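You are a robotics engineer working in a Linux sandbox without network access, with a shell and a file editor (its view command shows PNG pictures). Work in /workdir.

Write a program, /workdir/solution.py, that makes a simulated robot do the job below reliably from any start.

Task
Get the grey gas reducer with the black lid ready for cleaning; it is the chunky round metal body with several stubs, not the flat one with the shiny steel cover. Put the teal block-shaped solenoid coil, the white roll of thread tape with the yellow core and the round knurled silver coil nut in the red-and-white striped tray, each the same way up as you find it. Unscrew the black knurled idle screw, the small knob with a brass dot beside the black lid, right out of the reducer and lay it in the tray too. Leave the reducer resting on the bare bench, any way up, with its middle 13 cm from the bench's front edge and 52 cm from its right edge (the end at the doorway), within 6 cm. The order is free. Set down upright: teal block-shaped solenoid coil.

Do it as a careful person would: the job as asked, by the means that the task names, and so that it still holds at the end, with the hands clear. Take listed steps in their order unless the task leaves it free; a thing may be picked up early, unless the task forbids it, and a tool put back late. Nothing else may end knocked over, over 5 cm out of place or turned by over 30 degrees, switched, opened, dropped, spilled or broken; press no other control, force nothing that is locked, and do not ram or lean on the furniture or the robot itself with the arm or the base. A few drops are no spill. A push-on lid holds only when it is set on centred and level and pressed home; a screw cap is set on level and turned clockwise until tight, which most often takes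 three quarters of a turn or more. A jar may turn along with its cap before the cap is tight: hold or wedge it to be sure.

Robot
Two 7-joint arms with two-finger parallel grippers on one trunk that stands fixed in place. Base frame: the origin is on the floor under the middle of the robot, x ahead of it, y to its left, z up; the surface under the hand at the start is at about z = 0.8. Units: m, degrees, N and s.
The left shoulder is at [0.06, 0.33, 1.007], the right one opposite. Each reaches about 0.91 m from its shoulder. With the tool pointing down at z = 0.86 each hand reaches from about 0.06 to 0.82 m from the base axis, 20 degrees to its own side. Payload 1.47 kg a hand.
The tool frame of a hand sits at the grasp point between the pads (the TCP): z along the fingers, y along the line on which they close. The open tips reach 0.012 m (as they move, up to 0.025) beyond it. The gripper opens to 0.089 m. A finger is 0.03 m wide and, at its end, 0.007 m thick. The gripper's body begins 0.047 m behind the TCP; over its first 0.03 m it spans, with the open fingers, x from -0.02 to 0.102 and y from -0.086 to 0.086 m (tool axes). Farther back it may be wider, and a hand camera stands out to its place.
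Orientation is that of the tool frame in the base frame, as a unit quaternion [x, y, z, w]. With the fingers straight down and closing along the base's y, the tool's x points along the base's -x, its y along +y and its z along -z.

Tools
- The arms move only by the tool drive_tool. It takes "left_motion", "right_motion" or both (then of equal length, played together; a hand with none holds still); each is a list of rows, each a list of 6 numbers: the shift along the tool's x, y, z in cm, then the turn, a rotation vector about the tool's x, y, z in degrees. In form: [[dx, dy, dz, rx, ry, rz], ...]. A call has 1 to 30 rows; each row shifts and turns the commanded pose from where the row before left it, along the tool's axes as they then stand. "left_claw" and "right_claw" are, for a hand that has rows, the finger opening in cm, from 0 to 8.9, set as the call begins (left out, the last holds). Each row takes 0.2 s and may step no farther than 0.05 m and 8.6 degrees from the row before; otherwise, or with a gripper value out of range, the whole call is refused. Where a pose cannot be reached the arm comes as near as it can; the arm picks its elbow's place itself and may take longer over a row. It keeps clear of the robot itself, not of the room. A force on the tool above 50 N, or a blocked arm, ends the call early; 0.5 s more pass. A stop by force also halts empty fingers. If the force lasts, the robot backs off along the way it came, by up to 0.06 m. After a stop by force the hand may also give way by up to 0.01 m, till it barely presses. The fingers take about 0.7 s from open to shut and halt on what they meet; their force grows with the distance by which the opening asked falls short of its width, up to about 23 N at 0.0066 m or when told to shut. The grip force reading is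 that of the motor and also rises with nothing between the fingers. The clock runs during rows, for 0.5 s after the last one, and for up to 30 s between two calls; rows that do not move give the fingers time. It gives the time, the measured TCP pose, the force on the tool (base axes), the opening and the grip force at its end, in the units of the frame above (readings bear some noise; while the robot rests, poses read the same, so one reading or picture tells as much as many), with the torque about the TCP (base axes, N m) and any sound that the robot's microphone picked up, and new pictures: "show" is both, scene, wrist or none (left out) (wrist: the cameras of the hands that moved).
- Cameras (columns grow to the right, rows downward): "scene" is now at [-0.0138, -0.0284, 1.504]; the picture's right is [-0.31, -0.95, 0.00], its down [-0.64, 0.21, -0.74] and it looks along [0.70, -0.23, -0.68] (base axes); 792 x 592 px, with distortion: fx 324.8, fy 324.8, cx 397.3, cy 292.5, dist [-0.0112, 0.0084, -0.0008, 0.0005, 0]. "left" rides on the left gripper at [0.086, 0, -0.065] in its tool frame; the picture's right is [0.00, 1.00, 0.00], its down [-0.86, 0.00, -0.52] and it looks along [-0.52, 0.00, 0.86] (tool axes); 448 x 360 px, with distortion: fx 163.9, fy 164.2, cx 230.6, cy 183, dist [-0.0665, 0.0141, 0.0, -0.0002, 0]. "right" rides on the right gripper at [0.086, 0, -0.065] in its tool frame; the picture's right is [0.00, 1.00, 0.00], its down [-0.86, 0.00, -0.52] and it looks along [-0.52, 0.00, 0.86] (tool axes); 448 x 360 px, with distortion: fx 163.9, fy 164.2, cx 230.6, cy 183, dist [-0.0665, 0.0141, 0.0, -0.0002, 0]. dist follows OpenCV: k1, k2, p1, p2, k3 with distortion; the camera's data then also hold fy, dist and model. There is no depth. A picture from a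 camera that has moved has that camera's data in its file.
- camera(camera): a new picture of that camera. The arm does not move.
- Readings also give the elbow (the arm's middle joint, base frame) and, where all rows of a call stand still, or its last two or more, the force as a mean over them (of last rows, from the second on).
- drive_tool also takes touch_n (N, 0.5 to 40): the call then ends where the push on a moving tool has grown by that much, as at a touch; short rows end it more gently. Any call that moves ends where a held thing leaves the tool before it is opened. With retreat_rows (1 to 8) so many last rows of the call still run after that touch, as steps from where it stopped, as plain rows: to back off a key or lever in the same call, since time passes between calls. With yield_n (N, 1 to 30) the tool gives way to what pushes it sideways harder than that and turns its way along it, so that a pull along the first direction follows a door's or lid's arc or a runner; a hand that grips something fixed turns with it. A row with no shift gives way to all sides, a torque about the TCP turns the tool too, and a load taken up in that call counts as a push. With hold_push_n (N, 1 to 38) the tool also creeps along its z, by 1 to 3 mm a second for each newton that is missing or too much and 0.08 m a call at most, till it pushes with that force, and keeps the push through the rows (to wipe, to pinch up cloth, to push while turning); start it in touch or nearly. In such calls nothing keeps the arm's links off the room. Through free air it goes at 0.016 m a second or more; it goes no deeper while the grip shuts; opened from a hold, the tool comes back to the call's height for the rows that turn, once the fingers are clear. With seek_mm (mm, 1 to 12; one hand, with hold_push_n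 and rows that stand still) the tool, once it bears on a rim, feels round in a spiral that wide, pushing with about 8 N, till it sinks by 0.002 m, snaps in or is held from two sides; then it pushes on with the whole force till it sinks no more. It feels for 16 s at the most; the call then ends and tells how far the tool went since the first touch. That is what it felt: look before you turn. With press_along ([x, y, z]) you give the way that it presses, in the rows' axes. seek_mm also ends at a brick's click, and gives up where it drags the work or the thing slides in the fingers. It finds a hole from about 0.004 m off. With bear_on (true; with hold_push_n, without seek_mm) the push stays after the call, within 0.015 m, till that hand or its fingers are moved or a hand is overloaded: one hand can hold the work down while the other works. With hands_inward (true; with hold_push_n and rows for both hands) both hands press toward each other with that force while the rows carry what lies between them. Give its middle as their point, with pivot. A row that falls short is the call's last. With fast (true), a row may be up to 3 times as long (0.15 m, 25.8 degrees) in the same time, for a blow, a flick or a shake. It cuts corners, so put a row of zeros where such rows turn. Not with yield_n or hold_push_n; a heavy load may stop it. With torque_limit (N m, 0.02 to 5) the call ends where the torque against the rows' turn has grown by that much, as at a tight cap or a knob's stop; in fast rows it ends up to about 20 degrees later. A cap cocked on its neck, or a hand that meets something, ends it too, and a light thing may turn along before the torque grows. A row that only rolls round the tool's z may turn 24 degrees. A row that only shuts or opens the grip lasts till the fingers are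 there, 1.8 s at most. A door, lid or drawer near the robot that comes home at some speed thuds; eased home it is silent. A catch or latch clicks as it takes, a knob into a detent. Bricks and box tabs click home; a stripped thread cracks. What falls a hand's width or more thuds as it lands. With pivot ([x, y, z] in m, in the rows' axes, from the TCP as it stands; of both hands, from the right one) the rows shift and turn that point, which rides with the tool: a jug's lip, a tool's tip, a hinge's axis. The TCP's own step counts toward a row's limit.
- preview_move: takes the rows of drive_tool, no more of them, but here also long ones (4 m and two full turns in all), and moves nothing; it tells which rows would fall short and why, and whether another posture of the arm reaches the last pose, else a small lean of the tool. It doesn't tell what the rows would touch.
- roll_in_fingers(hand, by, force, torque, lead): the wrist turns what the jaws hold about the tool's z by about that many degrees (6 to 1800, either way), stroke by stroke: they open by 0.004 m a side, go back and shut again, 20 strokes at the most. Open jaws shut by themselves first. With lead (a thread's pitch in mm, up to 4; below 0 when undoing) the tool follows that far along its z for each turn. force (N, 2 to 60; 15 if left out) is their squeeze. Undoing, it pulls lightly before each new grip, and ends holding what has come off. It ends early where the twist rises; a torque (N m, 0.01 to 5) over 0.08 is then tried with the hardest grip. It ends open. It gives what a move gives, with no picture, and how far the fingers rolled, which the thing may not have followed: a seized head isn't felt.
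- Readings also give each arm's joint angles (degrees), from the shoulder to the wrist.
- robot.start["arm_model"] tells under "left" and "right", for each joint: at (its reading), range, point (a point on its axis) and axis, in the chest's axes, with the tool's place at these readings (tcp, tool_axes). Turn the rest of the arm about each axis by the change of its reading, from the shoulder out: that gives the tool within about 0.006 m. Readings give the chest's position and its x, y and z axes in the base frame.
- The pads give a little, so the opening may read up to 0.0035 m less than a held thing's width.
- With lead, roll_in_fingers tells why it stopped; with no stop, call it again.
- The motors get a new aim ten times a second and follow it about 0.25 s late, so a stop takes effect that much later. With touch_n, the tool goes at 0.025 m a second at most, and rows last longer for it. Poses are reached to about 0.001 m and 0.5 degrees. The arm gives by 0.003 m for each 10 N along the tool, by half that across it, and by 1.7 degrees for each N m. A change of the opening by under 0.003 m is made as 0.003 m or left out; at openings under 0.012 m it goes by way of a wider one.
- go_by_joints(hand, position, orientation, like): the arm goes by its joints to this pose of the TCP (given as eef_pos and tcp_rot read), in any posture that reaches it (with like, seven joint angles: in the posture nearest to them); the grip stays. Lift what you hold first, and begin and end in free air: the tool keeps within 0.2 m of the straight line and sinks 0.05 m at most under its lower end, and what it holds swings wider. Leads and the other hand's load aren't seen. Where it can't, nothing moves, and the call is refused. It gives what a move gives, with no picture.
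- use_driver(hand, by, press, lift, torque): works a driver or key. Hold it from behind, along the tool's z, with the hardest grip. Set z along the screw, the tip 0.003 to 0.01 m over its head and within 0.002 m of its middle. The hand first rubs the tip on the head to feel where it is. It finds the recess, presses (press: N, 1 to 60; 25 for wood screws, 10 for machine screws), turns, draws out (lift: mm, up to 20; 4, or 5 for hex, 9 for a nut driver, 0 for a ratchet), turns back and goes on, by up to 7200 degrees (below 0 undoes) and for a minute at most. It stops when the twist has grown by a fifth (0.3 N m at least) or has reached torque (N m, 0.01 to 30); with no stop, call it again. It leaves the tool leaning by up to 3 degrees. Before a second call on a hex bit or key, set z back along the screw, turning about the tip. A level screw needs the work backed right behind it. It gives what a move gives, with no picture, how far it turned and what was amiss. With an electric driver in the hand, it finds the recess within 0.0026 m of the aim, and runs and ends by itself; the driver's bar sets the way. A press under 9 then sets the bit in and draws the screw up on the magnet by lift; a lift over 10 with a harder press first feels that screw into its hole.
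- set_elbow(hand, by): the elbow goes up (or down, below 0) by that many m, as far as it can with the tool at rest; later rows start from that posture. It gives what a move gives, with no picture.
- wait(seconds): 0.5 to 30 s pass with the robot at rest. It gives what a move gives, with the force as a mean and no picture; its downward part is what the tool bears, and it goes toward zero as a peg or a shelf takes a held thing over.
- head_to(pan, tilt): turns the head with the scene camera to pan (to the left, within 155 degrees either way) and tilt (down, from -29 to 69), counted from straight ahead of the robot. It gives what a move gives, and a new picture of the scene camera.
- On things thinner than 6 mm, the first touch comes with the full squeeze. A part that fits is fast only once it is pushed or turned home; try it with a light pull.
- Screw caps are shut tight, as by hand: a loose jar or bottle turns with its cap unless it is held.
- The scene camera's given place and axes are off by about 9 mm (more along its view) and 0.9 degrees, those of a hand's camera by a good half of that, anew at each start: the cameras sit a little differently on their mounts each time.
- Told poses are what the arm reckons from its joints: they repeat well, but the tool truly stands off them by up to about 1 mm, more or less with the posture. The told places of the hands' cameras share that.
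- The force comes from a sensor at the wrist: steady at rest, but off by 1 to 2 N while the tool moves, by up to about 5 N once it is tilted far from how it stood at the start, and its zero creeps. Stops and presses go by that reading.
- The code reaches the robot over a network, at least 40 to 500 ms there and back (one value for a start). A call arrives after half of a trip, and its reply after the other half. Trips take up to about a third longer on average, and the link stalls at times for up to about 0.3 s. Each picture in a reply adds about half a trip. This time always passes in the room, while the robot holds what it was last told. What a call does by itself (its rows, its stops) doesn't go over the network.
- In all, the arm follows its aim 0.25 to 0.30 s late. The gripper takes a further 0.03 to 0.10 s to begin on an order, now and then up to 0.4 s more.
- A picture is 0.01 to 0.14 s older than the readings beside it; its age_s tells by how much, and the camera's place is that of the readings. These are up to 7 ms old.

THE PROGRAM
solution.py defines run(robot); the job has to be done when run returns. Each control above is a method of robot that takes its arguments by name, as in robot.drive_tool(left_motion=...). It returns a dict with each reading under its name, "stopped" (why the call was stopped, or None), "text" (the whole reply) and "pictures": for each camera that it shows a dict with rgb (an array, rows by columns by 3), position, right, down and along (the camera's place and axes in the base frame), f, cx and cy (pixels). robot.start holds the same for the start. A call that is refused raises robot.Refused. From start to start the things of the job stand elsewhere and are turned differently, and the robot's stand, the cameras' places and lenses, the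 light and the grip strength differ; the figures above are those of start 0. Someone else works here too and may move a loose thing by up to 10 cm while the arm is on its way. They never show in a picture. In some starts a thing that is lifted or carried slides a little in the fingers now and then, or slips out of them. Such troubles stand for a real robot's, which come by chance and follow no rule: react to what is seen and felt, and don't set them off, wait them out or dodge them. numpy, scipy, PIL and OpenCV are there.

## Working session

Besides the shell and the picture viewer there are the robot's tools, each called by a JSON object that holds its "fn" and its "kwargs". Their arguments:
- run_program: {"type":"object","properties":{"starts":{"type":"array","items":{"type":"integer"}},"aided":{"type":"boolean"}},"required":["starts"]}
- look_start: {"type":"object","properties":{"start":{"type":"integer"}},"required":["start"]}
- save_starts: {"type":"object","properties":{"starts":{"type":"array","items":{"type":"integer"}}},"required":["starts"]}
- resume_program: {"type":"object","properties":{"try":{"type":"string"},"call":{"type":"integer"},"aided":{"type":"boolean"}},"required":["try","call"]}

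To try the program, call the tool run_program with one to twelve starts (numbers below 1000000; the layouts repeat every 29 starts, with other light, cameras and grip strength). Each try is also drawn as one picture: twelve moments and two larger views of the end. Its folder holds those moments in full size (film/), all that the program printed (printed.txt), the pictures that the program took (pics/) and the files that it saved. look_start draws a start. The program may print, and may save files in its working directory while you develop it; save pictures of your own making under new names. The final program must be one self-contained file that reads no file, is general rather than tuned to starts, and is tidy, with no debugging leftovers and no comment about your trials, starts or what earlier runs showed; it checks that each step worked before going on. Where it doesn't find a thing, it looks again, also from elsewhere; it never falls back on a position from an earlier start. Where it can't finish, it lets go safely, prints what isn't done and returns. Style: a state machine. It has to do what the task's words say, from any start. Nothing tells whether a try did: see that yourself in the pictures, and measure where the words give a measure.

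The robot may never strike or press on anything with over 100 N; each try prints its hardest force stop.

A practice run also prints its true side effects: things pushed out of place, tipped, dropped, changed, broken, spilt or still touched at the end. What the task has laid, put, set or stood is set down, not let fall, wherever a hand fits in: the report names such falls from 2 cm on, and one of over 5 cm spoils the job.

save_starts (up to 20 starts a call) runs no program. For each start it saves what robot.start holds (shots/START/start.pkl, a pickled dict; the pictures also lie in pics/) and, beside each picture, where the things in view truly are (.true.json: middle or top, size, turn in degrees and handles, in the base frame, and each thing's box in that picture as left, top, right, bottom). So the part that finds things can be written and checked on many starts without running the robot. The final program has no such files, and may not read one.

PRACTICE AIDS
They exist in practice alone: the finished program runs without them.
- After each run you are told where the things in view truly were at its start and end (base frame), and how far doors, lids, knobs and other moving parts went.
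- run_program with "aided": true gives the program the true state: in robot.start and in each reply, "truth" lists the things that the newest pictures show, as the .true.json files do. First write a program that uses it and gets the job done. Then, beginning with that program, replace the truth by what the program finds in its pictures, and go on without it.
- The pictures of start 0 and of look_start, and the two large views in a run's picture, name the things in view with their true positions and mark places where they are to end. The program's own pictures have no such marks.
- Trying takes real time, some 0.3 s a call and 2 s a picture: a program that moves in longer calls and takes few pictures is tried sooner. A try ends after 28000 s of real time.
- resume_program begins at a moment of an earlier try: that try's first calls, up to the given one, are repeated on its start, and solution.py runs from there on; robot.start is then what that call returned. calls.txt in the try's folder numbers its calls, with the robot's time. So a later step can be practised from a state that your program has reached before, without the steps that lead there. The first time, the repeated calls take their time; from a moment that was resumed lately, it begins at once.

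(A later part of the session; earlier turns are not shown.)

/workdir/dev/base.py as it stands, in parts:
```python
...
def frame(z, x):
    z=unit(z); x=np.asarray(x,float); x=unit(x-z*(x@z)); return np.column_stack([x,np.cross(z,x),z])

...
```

{"fn": "run_program", "kwargs": {"starts": [9], "aided": true}}

```text
start 9: the program ran to its end; ended at 46 s after 35 calls; force stops 0; side effects: none; picture: runs/003_start9/film.png
truly, at the start (base frame, m): teal solenoid coil middle [0.545, -0.052, 0.825], turned -125.0 degrees; striped card tray top [0.36, -0.12, 0.802], turned -90.0 degrees; thread tape spool middle [0.531, 0.036, 0.813], turned 76.0 degrees; knurled coil nut middle [0.605, -0.11, 0.811], turned -90.0 degrees; black-lidded gas reducer middle [0.683, 0.032, 0.857], turned 168.0 degrees; bench front strip top [0.36, 0.23, 0.8], turned -90.0 degrees; striped card tray middle [0.36, -0.12, 0.81], turned -90.0 degrees; hex key middle [0.525, -0.181, 0.807], turned -88.0 degrees; black knurled idle screw middle [0.607, 0.019, 0.912], turned 168.0 degrees; green screwdriver middle [0.562, -0.266, 0.817], turned -107.0 degrees; 19 mm spanner middle [0.655, -0.238, 0.809], turned -87.0 degrees
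truly, at the end (base frame, m): teal solenoid coil middle [0.545, -0.052, 0.825], turned -125.0 degrees; striped card tray top [0.36, -0.12, 0.802], turned -90.0 degrees; thread tape spool middle [0.531, 0.036, 0.813], turned 76.0 degrees; knurled coil nut middle [0.605, -0.11, 0.811], turned -90.0 degrees; black-lidded gas reducer middle [0.683, 0.032, 0.857], turned 168.0 degrees; bench front strip top [0.36, 0.23, 0.8], turned -90.0 degrees; black knurled idle screw middle [0.607, 0.019, 0.912], turned 168.0 degrees; black hose elbow middle [0.835, 0.139, 0.811], turned -90.0 degrees; crumpled clear wrapper middle [0.846, 0.041, 0.803], its own corners [[0.808, 0.08, 0.8], [0.83, -0.01, 0.802], [0.883, 0.004, 0.8], [0.861, 0.094, 0.8]], 99% lying open; hex key middle [0.525, -0.181, 0.807], turned -88.0 degrees; green screwdriver middle [0.562, -0.266, 0.817], turned -107.0 degrees; 19 mm spanner middle [0.655, -0.238, 0.809], turned -87.0 degrees; orange pliers middle [0.962, 0.085, 0.806], turned -128.0 degrees; floral cloth middle [0.668, 0.378, 0.804], its own corners [[0.484, 0.584, 0.801], [0.499, 0.17, 0.801], [0.843, 0.17, 0.801], [0.827, 0.594, 0.801]], 84% lying open; orange diaphragm middle [0.932, 0.182, 0.809], turned -90.0 degrees; striped card tray middle [0.36, -0.12, 0.81], turned -90.0 degrees
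truly, parts that move: pliers jaw turns from 0 (shut) to 32 (open) degrees: 0 at the start, 0 to 0 on the way, 0 at the end
.7, 21.1, 31.8, 111.7, -155.6]
go right [0.598 0.025 0.993] err [ 0.4  0.1 -0.1] 0.53 F [0.1, -0.2, 0.0] T [0.03, 0.01, 0.02] open 0.0889 0.0 J [74.5, 31.7, -50.0, 86.5, 17.6, 57.8, -155.0]
go right [0.561 0.025 0.976] err [ 0.1 -0.1  0.3] 0.46 F [0.0, -0.3, 0.3] T [0.03, 0.02, 0.03] open 0.0889 0.1 J [95.8, 23.7, -61.9, 110.3, 2.6, 33.4, -141.6]
go right [0.654 0.01  0.994] err [-4.2  0.2 -1.9] 2.22 F [0.1, 0.0, -0.1] T [0.01, 0.03, 0.0] open 0.0889 0.1 J [20.2, 58.7, 39.7, 28.4, -33.9, 98.2, -175.3]
go right [ 0.593 -0.032  0.989] err [-0.8  0.3  0.1] 0.27 F [0.0, 0.2, -0.2] T [-0.04, -0.02, -0.01] open 0.0889 0.0 J [-31.6, 24.6, 67.9, 107.2, -31.6, 42.2, -165.5]
go right [0.666 0.001 0.994] err [-33.3 -14.3  -1.7] 19.16 F [-0.1, 0.0, 0.1] T [-0.01, -0.02, 0.0] open 0.0889 0.1 J [-15.8, 69.0, 98.0, 71.9, -74.9, 93.8, -175.2]
go right [ 0.641 -0.069  0.989] err [-5.9 49.4  3. ] 19.19 F [0.2, -0.2, -0.3] T [0.01, 0.02, -0.01] open 0.0889 0.1 J [-15.5, 79.7, 111.3, 73.9, -88.1, 101.8, -175.1]
go right [ 0.683 -0.021  0.987] err [-48.3  -0.2   2.5] 44.5 F [-0.3, 0.1, 0.0] T [-0.04, -0.03, 0.0] open 0.0889 0.2 J [-15.3, 80.8, 112.5, 74.1, -89.4, 102.8, -175.2]
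go right [ 0.693 -0.079  0.983] err [-58.7  58.7   7.4] 47.2 F [-0.1, -0.2, 0.0] T [0.0, -0.01, 0.01] open 0.0889 0.0 J [-15.2, 80.7, 112.5, 74.1, -89.5, 102.8, -175.1]
go right [ 0.35 -0.4   1.15] err [ 1.4 -1.4  0.4] 0.43 F [0.6, -0.5, -0.2] T [0.07, 0.08, 0.01] open 0.0889 0.0 J [-75.3, 78.8, 149.0, 107.0, -49.3, 138.3, -123.3]
go left [0.688 0.018 1.015] err [-98.8 111.3  34.7] 9.45 F [0.2, 0.3, -0.2] T [-0.03, 0.02, 0.03] open 0.0889 0.0 J [175.7, -56.4, -99.8, 42.1, -55.5, 123.8, -160.2]
go left [0.644 0.043 0.991] err [-0.5  0.7  0.3] 0.27 F [0.0, 0.2, -0.4] T [-0.01, -0.03, 0.0] open 0.0889 0.1 J [168.3, -60.8, -95.4, 62.9, -63.1, 95.1, -158.0]
go left [0.589 0.075 0.989] err [-0.1 -0.3 -0.1] 0.55 F [0.3, 0.3, 0.4] T [-0.01, 0.03, -0.03] open 0.0889 0.1 J [133.5, -59.4, -81.2, 109.1, -72.5, 67.8, -143.1]
go left [0.666 0.049 0.994] err [-31.   10.8  -3.2] 18.73 F [-0.1, 0.0, 0.2] T [0.01, -0.02, 0.0] open 0.0889 0.0 J [159.8, -77.5, -70.6, 76.1, -84.7, 103.1, -175.4]
go left [0.641 0.119 0.989] err [ -5.8 -59.1   2.3] 21.93 F [0.3, 0.4, -0.4] T [-0.07, 0.03, -0.01] open 0.0889 0.0 J [161.3, -82.5, -64.5, 76.7, -91.2, 107.6, -175.2]
go left [0.683 0.071 0.987] err [-47.9  -9.7   3.5] 45.98 F [0.0, 0.1, 0.3] T [-0.02, -0.01, 0.0] open 0.0889 0.0 J [161.2, -82.4, -64.5, 76.7, -91.1, 107.6, -175.2]
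```

```bash
cd /workdir; ls runs/003_start9 runs/003_start9/pics; head -c 3500 runs/003_start9/printed.txt; cat > dev/mont.py <<'E'
import sys,cv2,numpy as np,glob
def mont(files,out,cols=3,sc=1.0,crop=None):
    ims=[]
    for f in files:
        im=cv2.imread(f)
        if crop: im=im[crop[1]:crop[3],crop[0]:crop[2]]
        im=cv2.resize(im,None,fx=sc,fy=sc,interpolation=cv2.INTER_CUBIC)
        cv2.putText(im,f.replace('runs/','').replace('pics/','')[-34:],(4,14),0,0.45,(0,255,0),1)
        ims.append(im)
    h=max(i.shape[0] for i in ims); w=max(i.shape[1] for i in ims)
    ims=[cv2.copyMakeBorder(i,0,h-i.shape[0],0,w-i.shape[1],0) for i in ims]
    while len(ims)%cols: ims.append(np.zeros_like(ims[0]))
    cv2.imwrite(out,np.vstack([np.hstack(ims[i:i+cols]) for i in range(0,len(ims),cols)]))
if __name__=='__main__':
    import argparse
    ap=argparse.ArgumentParser(); ap.add_argument('f',nargs='+'); ap.add_argument('-c',type=int,default=3); ap.add_argument('-s',type=float,default=1); ap.add_argument('--crop'); ap.add_argument('-o',default='dev/m.png')
    a=ap.parse_args(); mont(a.f,a.o,a.c,a.s,[int(x) for x in a.crop.split(',')] if a.crop else None)
E
python3 dev/mont.py runs/003_start9/pics/0*[rl]*t.png -c 4 -s 2 --crop 130,90,330,270
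```

```text
runs/003_start9:
calls.txt
film
film.png
pics
printed.txt
solution.py

runs/003_start9/pics:
000_left.json
000_left.png
000_right.json
000_right.png
000_scene.json
000_scene.png
003_right.json
003_right.png
006_right.json
006_right.png
008_right.json
008_right.png
011_right.json
011_right.png
013_right.json
013_right.png
016_right.json
016_right.png
018_right.json
018_right.png
020_right.json
020_right.png
023_right.json
023_right.png
025_right.json
025_right.png
029_left.json
029_left.png
032_left.json
032_left.png
034_left.json
034_left.png
036_left.json
036_left.png
039_left.json
039_left.png
041_left.json
041_left.png
042_scene.json
042_scene.png
dict_keys(['stopped', 'text', 'time_s', 'left_eef_pos', 'left_tcp_rot', 'left_force', 'left_torque', 'left_opening', 'left_grip_force', 'left_joint angles', 'left_elbow', 'right_eef_pos', 'right_tcp_rot', 'right_force', 'right_torque', 'right_opening', 'right_grip_force', 'right_joint angles', 'right_elbow', 'chest position', 'chest axes', 'head pan, tilt', 'truth', 'pictures', 'arm_model'])
[{'name': 'teal solenoid coil', 'centre': [0.545, -0.052, 0.825], 'size': [0.036, 0.051, 0.04], 'yaw': -125.0, 'tilt': 0, 'foot_top_z': [0.805, 0.844]}, {'name': 'striped card tray', 'top': [0.36, -0.12, 0.802], 'size': [0.17, 0.09], 'yaw': -90.0}, {'name': 'thread tape spool', 'centre': [0.531, 0.036, 0.813], 'size': [0.056, 0.053, 0.016], 'yaw': 76.0, 'tilt': 0, 'foot_top_z': [0.805, 0.821]}, {'name': 'knurled coil nut', 'centre': [0.605, -0.11, 0.811], 'size': [0.022, 0.019, 0.013], 'yaw': -90.0, 'tilt': 0, 'foot_top_z': [0.805, 0.818]}, {'name': 'black-lidded gas reducer', 'centre': [0.683, 0.032, 0.857], 'size': [0.171, 0.127, 0.188], 'yaw': 168.0, 'tilt': 61, 'foot_top_z': [0.756, 0.959]}, {'name': 'bench front strip',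 'top': [0.36, 0.23, 0.8], 'size': [1.16, 0.25], 'yaw': -90.0}, {'name': 'striped card tray', 'centre': [0.36, -0.12, 0.81], 'size': [0.188, 0.108, 0.021], 'yaw': -90.0, 'tilt': 0, 'foot_top_z': [0.8, 0.821]}, {'name': 'hex key', 'centre': [0.525, -0.181, 0.807], 'size': [0.087, 0.028, 0.004], 'yaw': -88.0, 'tilt': 0, 'foot_top_z': [0.805, 0.809]}, {'name': 'black knurled idle screw', 'centre': [0.607, 0.019, 0.912], 'size': [0.019, 0.018, 0.032], 'yaw': 168.0, 'tilt': 61, 'foot_top_z': [0.896, 0.928]}, {'name': 'green screwdriver', 'centre': [0.562, -0.266, 0.817], 'size': [0.201, 0.024, 0.028], 'yaw': -107.0, 'tilt': 30, 'foot_top_z': [0.799, 0.835]}, {'name': '19 mm spanner', 'centre': [0.655, -0.238, 0.809], 'size': [0.225, 0.037, 0.008], 'yaw': -87.0, 'tilt': 0, 'foot_top_z': [0.805, 0.813]}]
go left [0.3  0.45 1.15] err [-0.2 -0.3  0.1] 0.36 F [0.2, -0.6, 0.1] T [0.07, 0.02, 0.0] open 0.0889 0.1 J [51.6, -58.3, -34.1, 116.0, -31.2, 113.7, -161.8]
go right [0.703 0.025 1.013] err [-130.2  -72.4   40.6] 10.0 F [0.1, -0.2, 0.1] T [0.01, 0.03, -0.01] open 0.0889 0.0 J [33.9, 52.0, -33.6, 26.1, 32.8, 120.6, -158.6]
go right [0.65  0.025 0.994] err [-41.1 -36.4  28.6] 7.18 F [0.1, -0.2, -0.3] T [0.03, 0.03, -0.01] open 0.0889 0.2 J [34.5, 57.6, -32.7, 21.1, 31.8, 111.7, -155.6]
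go right [0.598 0.025 0.993] err [ 0.4  0.1 -0.1] 0.53 F [0.1, -0.2, 0.0] T [0.03, 0.01, 0.02] open 0.0889 0.0 J [74.5, 31.7, -50.0, 86.5, 17.6, 57.8, -155.0]
go right [0.561 0.025 0.976] err [ 0.1 -0.1  0.3] 0.46 F [0.0, -0.3, 0.3] T [0.03, 0.02, 0.03] open 0.0889 0.1 J [95.8, 23.7, -61.9, 110.3, 2.6, 33.4, -141.6]
go right [0.654 0.01  0.994] err [-4.2  0.2 -1.9] 2.22 F [0.1, 0.0, -0.1] T [0.01, 0.03, 0.0] open 0.0889 0.1 J [20.2, 58.7, 39.7, 28.4, -33.9, 98.2, -175.3]
go right [ 0.593 -0.032  0.989] err [-0.8  0.3  0.1] 0.27 F [0.0, 0.2, -0.2] T [-0.04, -0.02, -0.01] open 0.0889 0.0 J [-31.6, 24.6, 67.9, 107.2, -31.6, 42.2, -165.5]
go right [0.666 0.001 0.994] err [-33.3 -14.3  -1.7] 19.16 F [-0.1, 0.0, 0.1] T [-0.01, -0.02, 0.0] open 0.0889 0.1 J [-15.8, 69.0, 98.0, 71.9, -74.9, 93.8, -175.2]
go right [ 0.641 -0.069  0.989] err [-5.9 49.4  3. ] 19.19 F [0.2, -0.2, -0.3] T [0.01, 0.02, -0.01] open 0.0889 0.1 J [-15.5, 79.7, 111.3, 73.9, -88.1, 101.8, -175.1]
go right [ 0.683 -0.021  0.987] err [-48.3  -0.2   2.5] 44.5 F [-0.3, 0.1, 0.0] T [-0.04, -0.03,
```

View /workdir/dev/m.png

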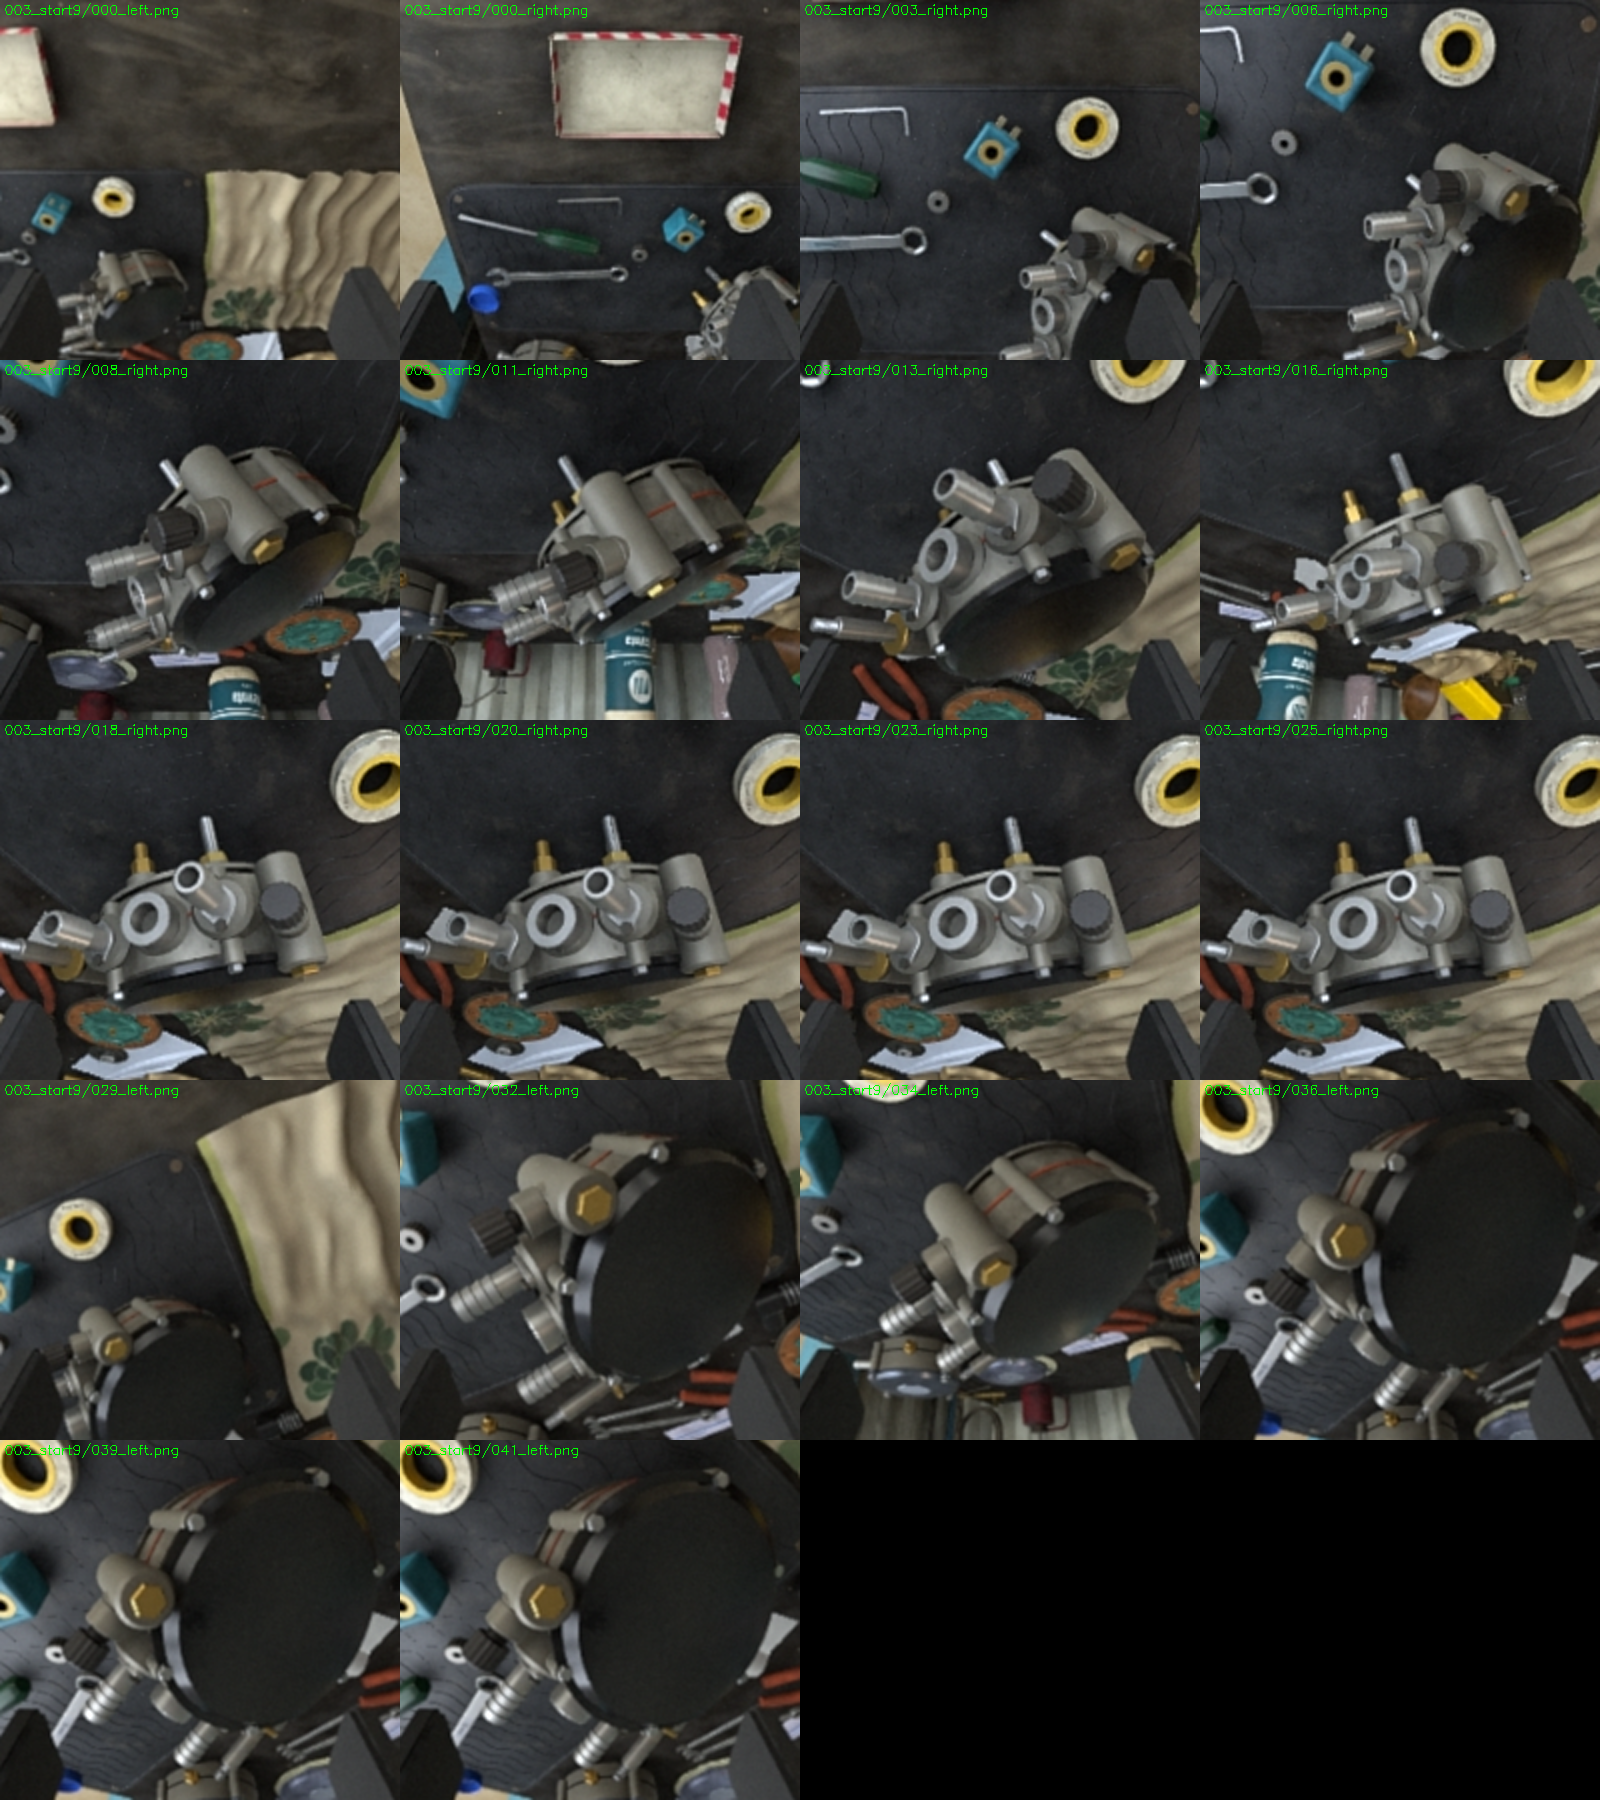

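View /workdir/runs/003_start9/film.png

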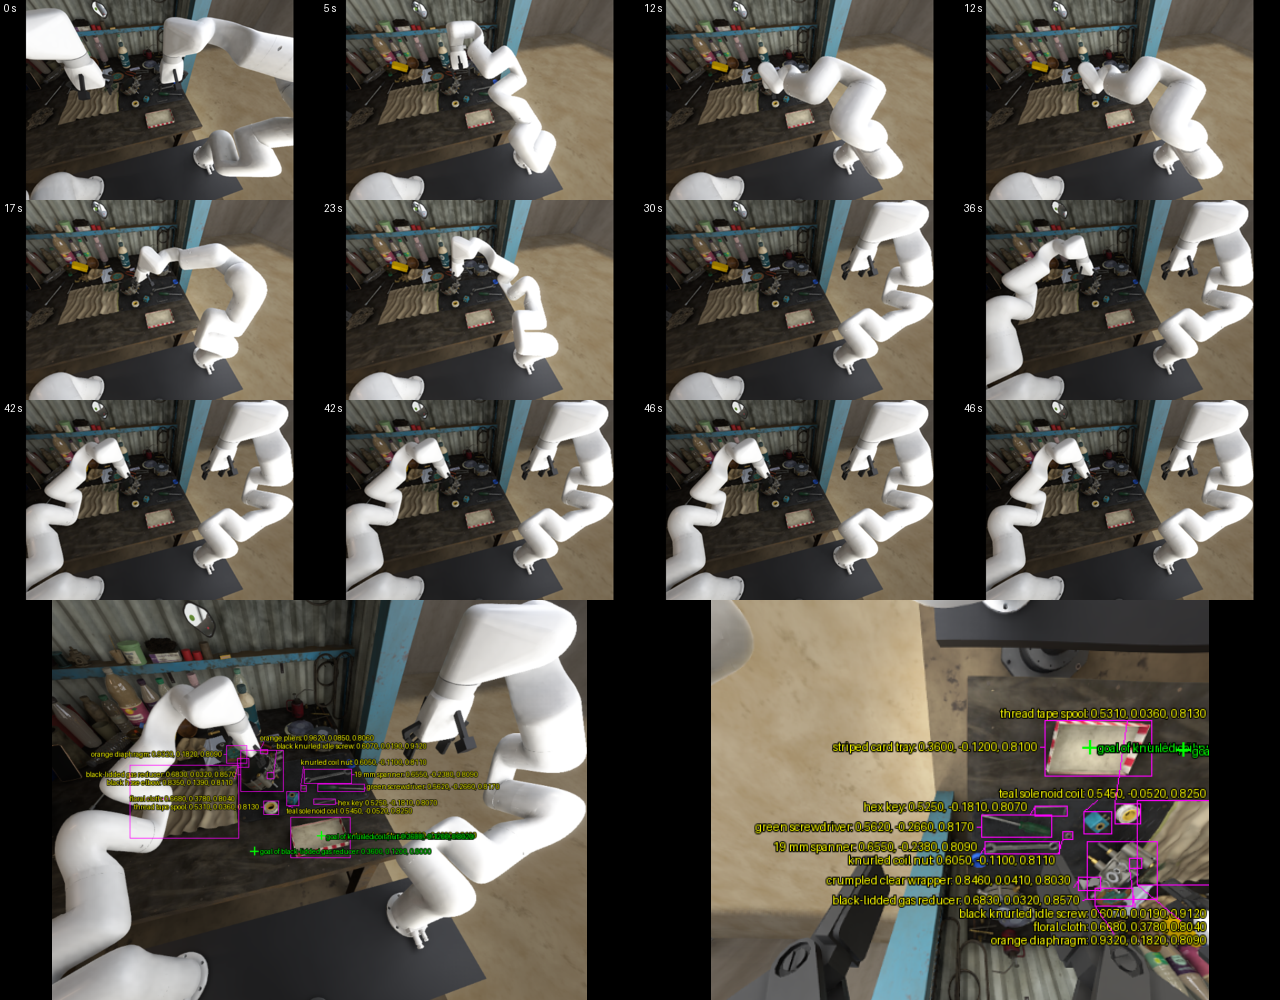

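```bash
cd /workdir; cat runs/003_start9/calls.txt | head -20; cat runs/003_start9/pics/013_right.json; python3 dev/mont.py runs/003_start9/pics/{008_right,013_right,020_right,032_left}.png -c 2 -s 4.5 --crop 135,110,315,260
```

```text
1 2.4 s drive_tool
2 4.9 s drive_tool
3 5.3 s camera
4 7.1 s drive_tool
5 7.5 s camera
6 9.6 s drive_tool
7 10.0 s camera
8 11.6 s drive_tool
9 11.9 s camera
10 14.9 s drive_tool
11 15.3 s camera
12 17.3 s drive_tool
13 17.7 s camera
14 20.4 s drive_tool
15 20.8 s camera
16 22.2 s drive_tool
17 22.6 s camera
18 24.7 s drive_tool
19 25.1 s camera
20 26.4 s drive_tool
{"position": [0.5775, -0.0359, 1.0561], "right": [-0.5487, 0.836, -0.0074], "down": [0.7117, 0.4717, 0.5205], "along": [0.4387, 0.2804, -0.8538], "f": 163.9, "cx": 230.6, "cy": 183.0, "fy": 164.2, "dist": [-0.0665, 0.0141, 0.0, -0.0002, 0], "model": "radial", "age_s": 0.085}
```

View /workdir/dev/m.png

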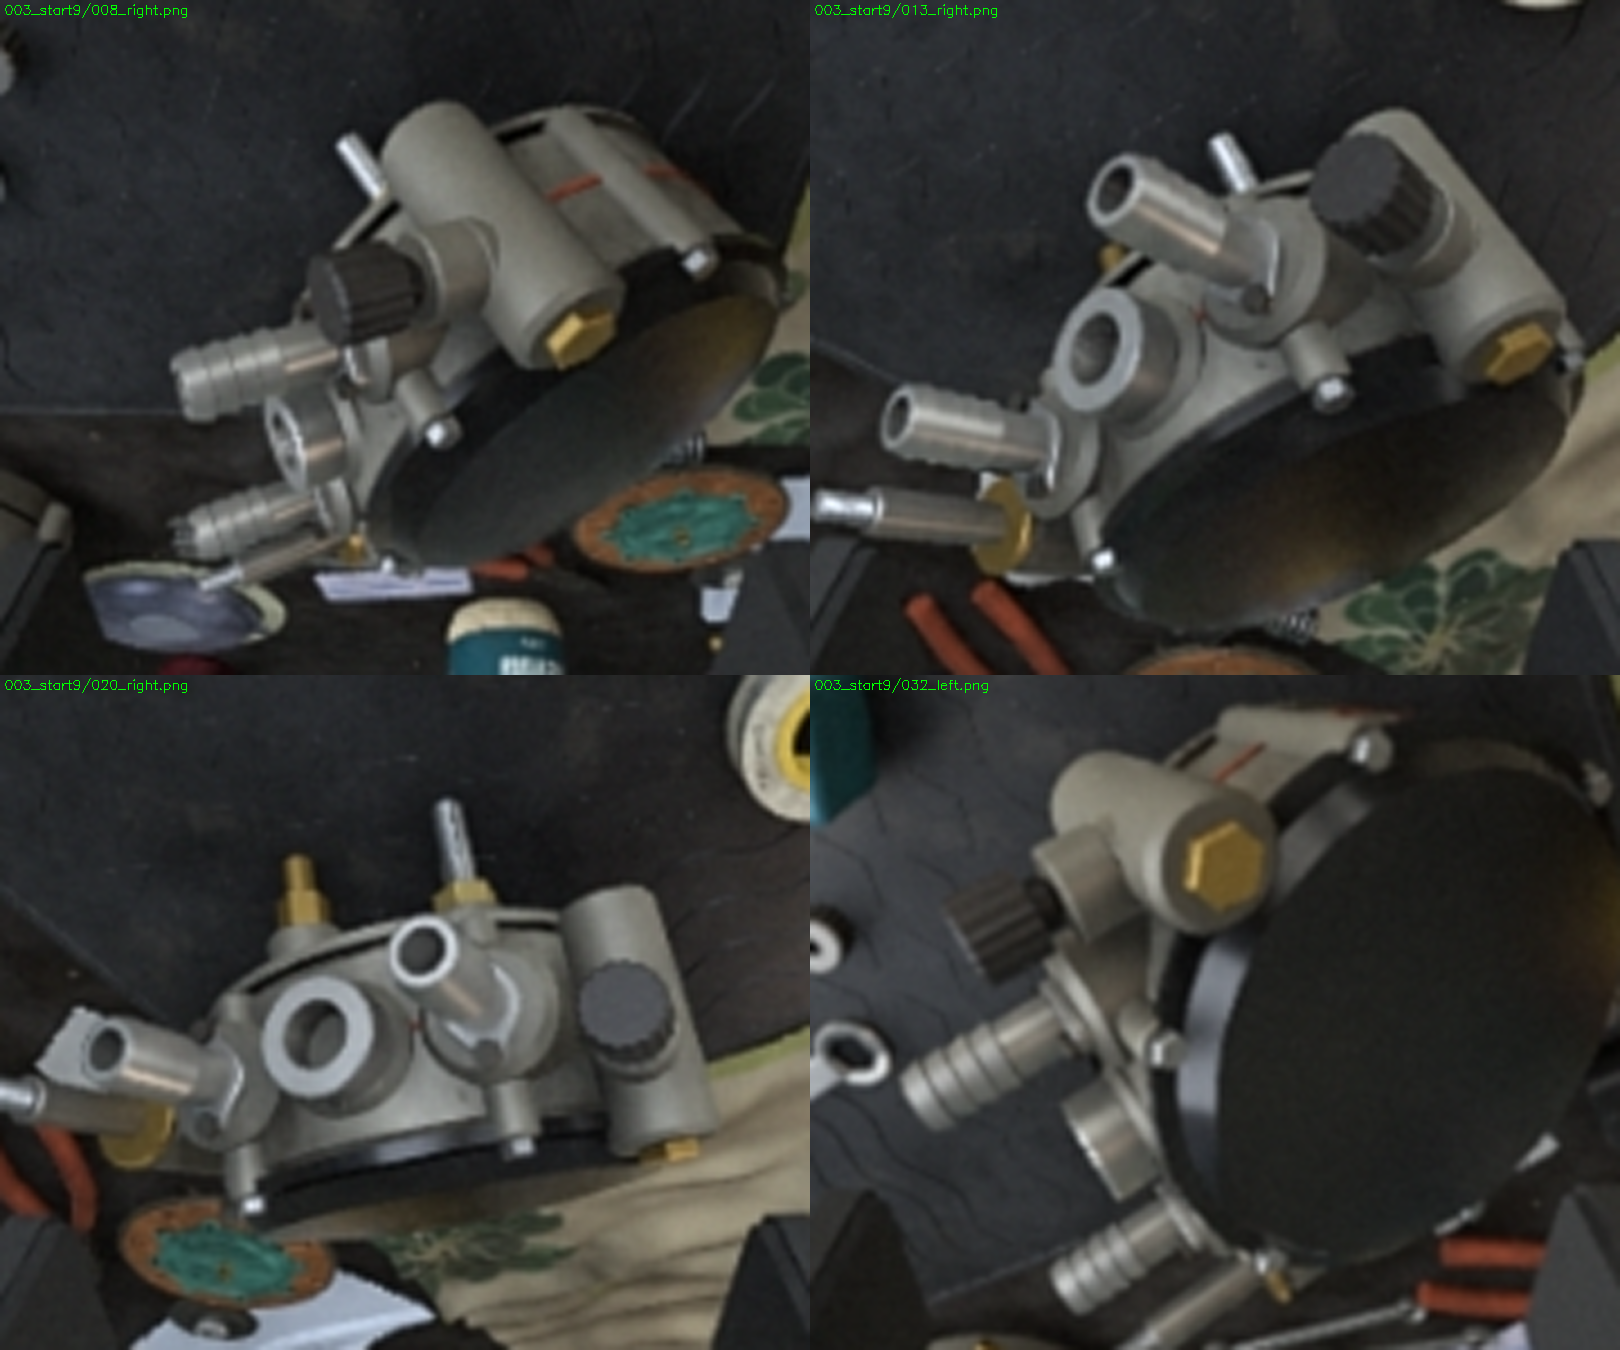

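```bash
cd /workdir; cat > dev/cam.py <<'E'
import numpy as np, cv2, json, glob, itertools
from scipy.spatial.transform import Rotation as Rot
from scipy.optimize import least_squares
class V:
    def __init__(s,f):
        f=f[:-4] if f.endswith('.png') else f
        s.name=f; d=json.load(open(f+'.json')); s.d=d
        s.bgr=cv2.imread(f+'.png'); s.rgb=s.bgr[...,::-1]
        s.p0=np.array(d['position']); R=np.column_stack([d['right'],d['down'],d['along']])
        u,_,vt=np.linalg.svd(R); s.R0=u@vt
        s.K=np.array([[d['f'],0,d['cx']],[0,d['fy'],d['cy']],[0,0,1]]); s.dist=np.array(d['dist'],float)
        s.cam=f.split('_')[-1]; s.fix(np.zeros(6))
    def fix(s,c):
        s.p=s.p0+s.R0@c[:3]; s.R=s.R0@Rot.from_rotvec(c[3:]).as_matrix()
    def proj(s,P):
        Q=(np.atleast_2d(P)-s.p)@s.R; x=Q[:,:2]/Q[:,2:]
        k1,k2,p1,p2,k3=s.dist; r2=(x**2).sum(1); g=1+k1*r2+k2*r2**2
        u=x[:,0]*g+2*p1*x[:,0]*x[:,1]+p2*(r2+2*x[:,0]**2); v=x[:,1]*g+p1*(r2+2*x[:,1]**2)+2*p2*x[:,0]*x[:,1]
        return np.column_stack([u*s.K[0,0]+s.K[0,2],v*s.K[1,1]+s.K[1,2]])
    def norm(s,uv):
        return cv2.undistortPointsIter(np.asarray(uv,float).reshape(-1,1,2),s.K,s.dist,None,None,(3,30,1e-9)).reshape(-1,2)
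    def ray(s,uv):
        x=s.norm(uv); d=np.column_stack([x,np.ones(len(x))])@s.R.T
        return d/np.linalg.norm(d,axis=1,keepdims=True)
    def onz(s,uv,z):
        d=s.ray(uv); return s.p+d*((z-s.p[2])/d[:,2:])
def tri(obs):
    A=np.zeros((3,3));b=np.zeros(3)
    for v,uv in obs:
        d=v.ray(uv)[0]; M=np.eye(3)-np.outer(d,d); A+=M;b+=M@v.p
    P=np.linalg.solve(A,b)
    return P,[round(float(np.linalg.norm(v.proj(P)[0]-uv)),2) for v,uv in obs]
def calib(views,verbose=True):
    sift=cv2.SIFT_create(contrastThreshold=0.015); F=[]
    for v in views:
        g=cv2.cvtColor(v.bgr,cv2.COLOR_BGR2GRAY); g=(255*(g/255.)**0.6).astype(np.uint8)
        m=np.zeros(g.shape,np.uint8); m[:245]=255
        k,d=sift.detectAndCompute(g,m); F.append((np.array([x.pt for x in k])-0.25,d))
    M=[]
    for i,j in itertools.combinations(range(len(views)),2):
        a,b=views[i],views[j]
        if np.linalg.norm(a.p0-b.p0)<0.02: continue
        mm=cv2.BFMatcher().knnMatch(F[i][1],F[j][1],k=2)
        g=[(m.queryIdx,m.trainIdx) for m,n in mm if m.distance<0.7*n.distance]
        if g:
            g=np.array(g); M.append((i,j,a.norm(F[i][0][g[:,0]]),b.norm(F[j][0][g[:,1]])))
    cams=sorted({v.cam for v in views})
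    def res(x,prior=True):
        for v in views: k=cams.index(v.cam); v.fix(x[6*k:6*k+6])
        out=[]
        for i,j,xa,xb in M:
            a,b=views[i],views[j]
            da=np.column_stack([xa,np.ones(len(xa))])@a.R.T; db=np.column_stack([xb,np.ones(len(xb))])@b.R.T
            t=b.p-a.p; na=np.cross(t,db)@a.R; nb=np.cross(t,da)@b.R
            e=(np.cross(t,da)*db).sum(1)/np.sqrt((na[:,:2]**2).sum(1)+(nb[:,:2]**2).sum(1))
            out.append(e*164)
        return np.concatenate(out)
    x=np.zeros(6*len(cams)); sg=np.tile([0.005]*3+[0.01]*3,len(cams))
    for fs in (2,0.5,0.3):
        r=least_squares(lambda x:np.concatenate([res(x),x/sg*0.3]),x,loss='cauchy',f_scale=fs,x_scale=sg); x=r.x
    e=res(x)
    if verbose:
        print('matches',len(e),'inl',(abs(e)<0.7).sum(),'med',np.median(abs(e)))
        sd=np.sqrt(np.diag(np.linalg.inv(r.jac.T@r.jac)))*0.3
        for k,c in enumerate(cams): print(c,np.round(x[6*k:6*k+3]*1000,2),np.round(np.degrees(x[6*k+3:6*k+6]),2),'sd',np.round(sd[6*k:6*k+3]*1000,2),np.round(np.degrees(sd[6*k+3:6*k+6]),2))
    return {c:x[6*k:6*k+6] for k,c in enumerate(cams)}
E
cat > dev/t1.py <<'E'
import sys; sys.path.insert(0,'dev')
from cam import *
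vs={f.split('/')[-1][:-4]:V(f) for f in sorted(glob.glob('runs/003_start9/pics/*t.png'))}
c=calib(list(vs.values()))
def z(n,x,y):
    return (vs[n],np.array([(x%810+0.5)/4.5-0.5+135,(y%675+0.5)/4.5-0.5+110]))
A,B,C,D='008_right','013_right','020_right','032_left'
P={}
for k,o in dict(knob=[z(A,331,297),z(B,1349,183),z(C,625,1003)],
 stub1=[z(A,185,385),z(B,1117,190),z(C,423,950),z(D,922,1100)],
 stub2=[z(A,180,540),z(B,900,415),z(C,105,1050),z(D,1068,1292)],
 port=[z(A,285,442),z(B,1098,348),z(C,317,1035)],
 brass=[z(A,583,340),z(B,1520,357),z(C,672,1155),z(D,1228,865)],
 bolt1=[z(A,442,434),z(B,1332,392),z(C,520,1147),z(D,1167,1050)],
 bolt0=[z(A,700,262),z(D,1372,748)],
 bolt2=[z(A,388,565),z(B,1103,560),z(C,252,1205),z(D,1272,1263)],
 pin=[z(A,347,143),z(B,1222,141),z(C,445,805)],
 ).items():
    P[k],e=tri(o); print(k,P[k].round(4),e)
ax=P['knob']-[0.607,0.019,0.912]; print(ax,np.linalg.norm(ax))
E
python3 dev/t1.py
```

```text
matches 4226 inl 2400 med 0.5196637502226429
left [ 2.14 -2.33  7.02] [-0.06  0.38  0.34] sd [0.18 0.18 0.17] [0.03 0.03 0.02]
right [ 3.21 -4.88  7.68] [-0.24 -0.15  0.22] sd [0.13 0.18 0.17] [0.03 0.02 0.02]
knob [0.6046 0.0083 0.918 ] [0.44, 1.05, 0.7]
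stub1 [ 0.6286 -0.0272  0.9211] [0.34, 0.26, 0.31, 0.37]
stub2 [ 0.7001 -0.0442  0.923 ] [2.4, 1.73, 0.15, 1.56]
port [ 0.6694 -0.0127  0.9092] [0.14, 0.47, 0.33]
brass [0.6152 0.0599 0.9204] [0.27, 0.16, 0.02, 0.3]
bolt1 [0.6414 0.03   0.9256] [0.18, 0.37, 0.13, 0.14]
bolt0 [0.6179 0.0916 0.8943] [0.19, 0.23]
bolt2 [0.7132 0.0143 0.9255] [0.5, 0.78, 0.27, 1.04]
pin [ 6.431e-01 -4.000e-04  8.070e-01] [0.1, 0.45, 0.38]
[-0.00242082 -0.01066463  0.00601733] 0.012482105859948526
```

```bash
cd /workdir; cat >> dev/t1.py <<'E'
yaw=np.radians(168); t=np.radians(61)
X=np.array([np.cos(yaw),np.sin(yaw),0]); Z=np.array([-np.sin(yaw)*np.sin(t),np.cos(yaw)*np.sin(t),np.cos(t)]); Y=np.cross(Z,X)
L=np.column_stack([X,Y,Z]); print(L)
for k,p in P.items(): print(k,np.round((p-[0.683,0.032,0.857])@L*1000,1))
print('screw',np.round((np.array([0.607,0.019,0.912])-[0.683,0.032,0.857])@L*1000,1))
E
python3 dev/t1.py | tail -14
```

```text
[-0.00242082 -0.01066463  0.00601733] 0.012482105859948526
[[-0.9781476  -0.10079759 -0.18184366]
 [ 0.20791169 -0.47421537 -0.85550717]
 [ 0.         -0.87461971  0.48480962]]
knob [ 71.8 -34.2  64.1]
stub1 [ 40.9 -22.6  91.6]
stub2 [-32.6 -23.3  94. ]
port [  4.1 -23.1  66. ]
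brass [ 72.1 -61.8  19.2]
bolt1 [ 40.2 -54.9  42.5]
bolt0 [ 76.1 -54.3 -21.1]
bolt2 [-33.3 -54.6  42.9]
pin [32.3 63.1 10.7]
screw [ 71.6 -34.3  51.6]
```

```bash
cd /workdir; cat > dev/kin.py <<'E'
import numpy as np,pickle
from scipy.spatial.transform import Rotation as Rot
from scipy.optimize import least_squares
def rotm(a,t):
    K=np.array([[0,-a[2],a[1]],[a[2],0,-a[0]],[-a[1],a[0],0]]); return np.eye(3)+np.sin(t)*K+(1-np.cos(t))*K@K
class Arm:
    def __init__(s,start,h):
        m=start['arm_model'][h]; c=np.array(start['chest position']); A=np.array(start['chest axes']).T
        s.at=np.array(m['at']); s.rng=np.array(m['range']); s.pt=np.array(m['point'])@A.T+c; s.ax=np.array(m['axis'])@A.T
        s.ax/=np.linalg.norm(s.ax,axis=1,keepdims=True)
        s.tcp=A@m['tcp']+c; s.R=A@np.array(m['tool_axes']).T
    def fk(s,q,full=False):
        R=np.eye(3);t=np.zeros(3);P=[];A=[]
        for a,p,d in zip(s.ax,s.pt,np.radians(q-s.at)):
            P.append(R@p+t);A.append(R@a)
            M=rotm(a,d); t=t+R@(p-M@p); R=R@M
        if full: return R@s.tcp+t,R@s.R,np.array(P),np.array(A)
        return R@s.tcp+t,R@s.R
    def ik(s,p,R,q0,it=60,margin=2):
        q=np.array(q0,float); lo,hi=s.rng[:,0]+margin,s.rng[:,1]-margin
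        for _ in range(it):
            pp,RR,P,A=s.fk(q,True)
            e=np.concatenate([p-pp,0.25*Rot.from_matrix(R@RR.T).as_rotvec()])
            if np.linalg.norm(e)<2e-4: break
            J=np.vstack([np.cross(A,pp-P).T,0.25*A.T])
            for _ in range(3):
                dq=np.degrees(J.T@np.linalg.solve(J@J.T+2e-4*np.eye(6),e))
                bad=((q<=lo)&(dq<0))|((q>=hi)&(dq>0))
                if not bad.any(): break
                J[:,bad]=0
            dq*=min(1,15/max(1e-9,abs(dq).max())); q=np.clip(q+dq,lo,hi)
        return q,np.linalg.norm(e)
    def sols(s,p,R,n=30,seed=0):
        rg=np.random.default_rng(seed); out=[]
        for i in range(n):
            q,e=s.ik(p,R,s.at if i==0 else rg.uniform(s.rng[:,0],s.rng[:,1])*0.8)
            out.append((e,q))
        return sorted(out,key=lambda x:x[0])
st=pickle.load(open('/workdir/shots/0/start.pkl','rb'))
ARM={h:Arm(st,h) for h in ('left','right')}
E
cat > dev/t2.py <<'E'
import sys; sys.path.insert(0,'dev')
from kin import *; from base import frame,unit
np.set_printoptions(precision=3,suppress=True,linewidth=150)
a=ARM['right']
print(a.fk(np.array([74.5, 31.7, -50.0, 86.5, 17.6, 57.8, -155.0]))[0], a.fk(np.array([-75.3, 78.8, 149.0, 107.0, -49.3, 138.3, -123.3]))[0])
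print(a.fk(np.zeros(7),True))
L=np.array([[-0.9781476,-0.10079759,-0.18184366],[0.20791169,-0.47421537,-0.85550717],[0,-0.87461971,0.48480962]])
for C in ([0.683,0.032,0.857],[0.733,0.082,0.857],[0.783,0.032,0.857],[0.783,0.082,0.857],[0.83,0.082,0.857]):
  for nm,loc in (('drum',[3,-24,47]),('knob',[72,-34,75])):
    for sg in (1,-1):
        p=np.array(C)+L@loc/1000; R=frame(-L[:,2],sg*L[:,0])
        S=a.sols(p,R,12); print(C,nm,sg,p,'best',round(S[0][0],4),S[0][1].round(0),sum(e<1e-3 for e,q in S))
E
python3 dev/t2.py
```

```text
[0.597 0.025 0.993] [ 0.351 -0.402  1.151]
(array([-0.041, -0.33 ,  1.889]), array([[-1., -0., -0.],
       [ 0., -1.,  0.],
       [-0.,  0.,  1.]]), array([[ 0.06 , -0.33 ,  1.007],
       [ 0.06 , -0.33 ,  1.007],
       [ 0.06 , -0.33 ,  1.3  ],
       [ 0.112, -0.33 ,  1.3  ],
       [ 0.035, -0.33 ,  1.643],
       [ 0.035, -0.33 ,  1.643],
       [-0.041, -0.33 ,  1.74 ]]), array([[ 0.,  0.,  1.],
       [ 0.,  1.,  0.],
       [-0.,  0.,  1.],
       [ 0.,  1.,  0.],
       [-0.,  0.,  1.],
       [ 0.,  1., -0.],
       [-0.,  0.,  1.]]))
[0.683, 0.032, 0.857] drum 1 [0.674 0.004 0.901] best 0.0 [ -35.  114.  106.   93.  -84.   52. -124.] 7
[0.683, 0.032, 0.857] drum -1 [0.674 0.004 0.901] best 0.0 [-34.  70.  72.  99. -12.  20.  22.] 3
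[0.683, 0.032, 0.857] knob 1 [ 0.602 -0.001  0.923] best 0.0 [ -47.   83.   83.  113.  -57.   23. -124.] 9
[0.683, 0.032, 0.857] knob -1 [ 0.602 -0.001  0.923] best 0.0 [-26.  34.  55. 112.  63.  27. -27.] 9
[0.733, 0.082, 0.857] drum 1 [0.724 0.054 0.901] best 0.0 [ -15.   65.   58.   78.   14.   26. -173.] 6
[0.733, 0.082, 0.857] drum -1 [0.724 0.054 0.901] best 0.0 [-22.  81.  76.  77. -29.  29.  32.] 4
[0.733, 0.082, 0.857] knob 1 [0.652 0.049 0.923] best 0.0 [ 151.  -62. -111.  101.    0.   15. -162.] 9
[0.733, 0.082, 0.857] knob -1 [0.652 0.049 0.923] best 0.0 [-130.  -39.  142.   95.  100.   63.  -26.] 6
[0.783, 0.032, 0.857] drum 1 [0.774 0.004 0.901] best 0.0 [ 162.  -79. -110.   63.  -13.   38. -162.] 6
[0.783, 0.032, 0.857] drum -1 [0.774 0.004 0.901] best 0.0 [-152.  -61.  150.   58.   95.   68.  -15.] 4
[0.783, 0.032, 0.857] knob 1 [ 0.702 -0.001  0.923] best 0.0 [ 148.  -70. -108.   91.  -11.   26. -158.] 7
[0.783, 0.032, 0.857] knob -1 [ 0.702 -0.001  0.923] best 0.0 [  4.  40.  16.  86.  69.  46. -21.] 3
[0.783, 0.082, 0.857] drum 1 [0.774 0.054 0.901] best 0.0 [  -4.   71.   50.   56.   16.   38. -173.] 6
[0.783, 0.082, 0.857] drum -1 [0.774 0.054 0.901] best 0.0 [  39.  108. -126.   56. -173.   93.   18.] 4
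[0.783, 0.082, 0.857] knob 1 [0.702 0.049 0.923] best 0.0 [ -19.   60.   60.   86.   16.   24. -173.] 6
[0.783, 0.082, 0.857] knob -1 [0.702 0.049 0.923] best 0.0 [-26.  76.  75.  85. -27.  26.  34.] 3
[0.83, 0.082, 0.857] drum 1 [0.821 0.054 0.901] best 0.0162 [  12.   88.   55.   13.    3.   56. -166.] 0
[0.83, 0.082, 0.857] drum -1 [0.821 0.054 0.901] best 0.0168 [ 3. 84. 62. 30. -4. 49. 15.] 0
[0.83, 0.082, 0.857] knob 1 [0.749 0.049 0.923] best 0.0 [ 30.  54. -21.  64.  88.  61. 166.] 6
[0.83, 0.082, 0.857] knob -1 [0.749 0.049 0.923] best 0.0 [  45.  111. -125.   69. -173.  100.   20.] 4
```

```bash
cd /workdir; python3 dev/mont.py runs/003_start9/pics/{008_right,032_left}.png -c 2 -s 1.8 -o dev/m.png; python3 - <<'E'
import cv2,numpy as np
a=cv2.imread('/workdir/shots/0/pics/000_scene.png')[190:380,0:230]
b=cv2.imread('/workdir/shots/5/pics/000_scene.png')[230:420,0:230]
z=cv2.resize(np.hstack([a,b]),None,fx=3.5,fy=3.5,interpolation=cv2.INTER_CUBIC)
m=cv2.imread('/workdir/dev/m.png'); w=min(m.shape[1],z.shape[1])
o=np.vstack([m[:,:w],z[:,:w]]); o=(255*(o/255.)**0.7).astype(np.uint8)
cv2.imwrite('/workdir/dev/m.png',o)
E
```

```text
(no output)
```

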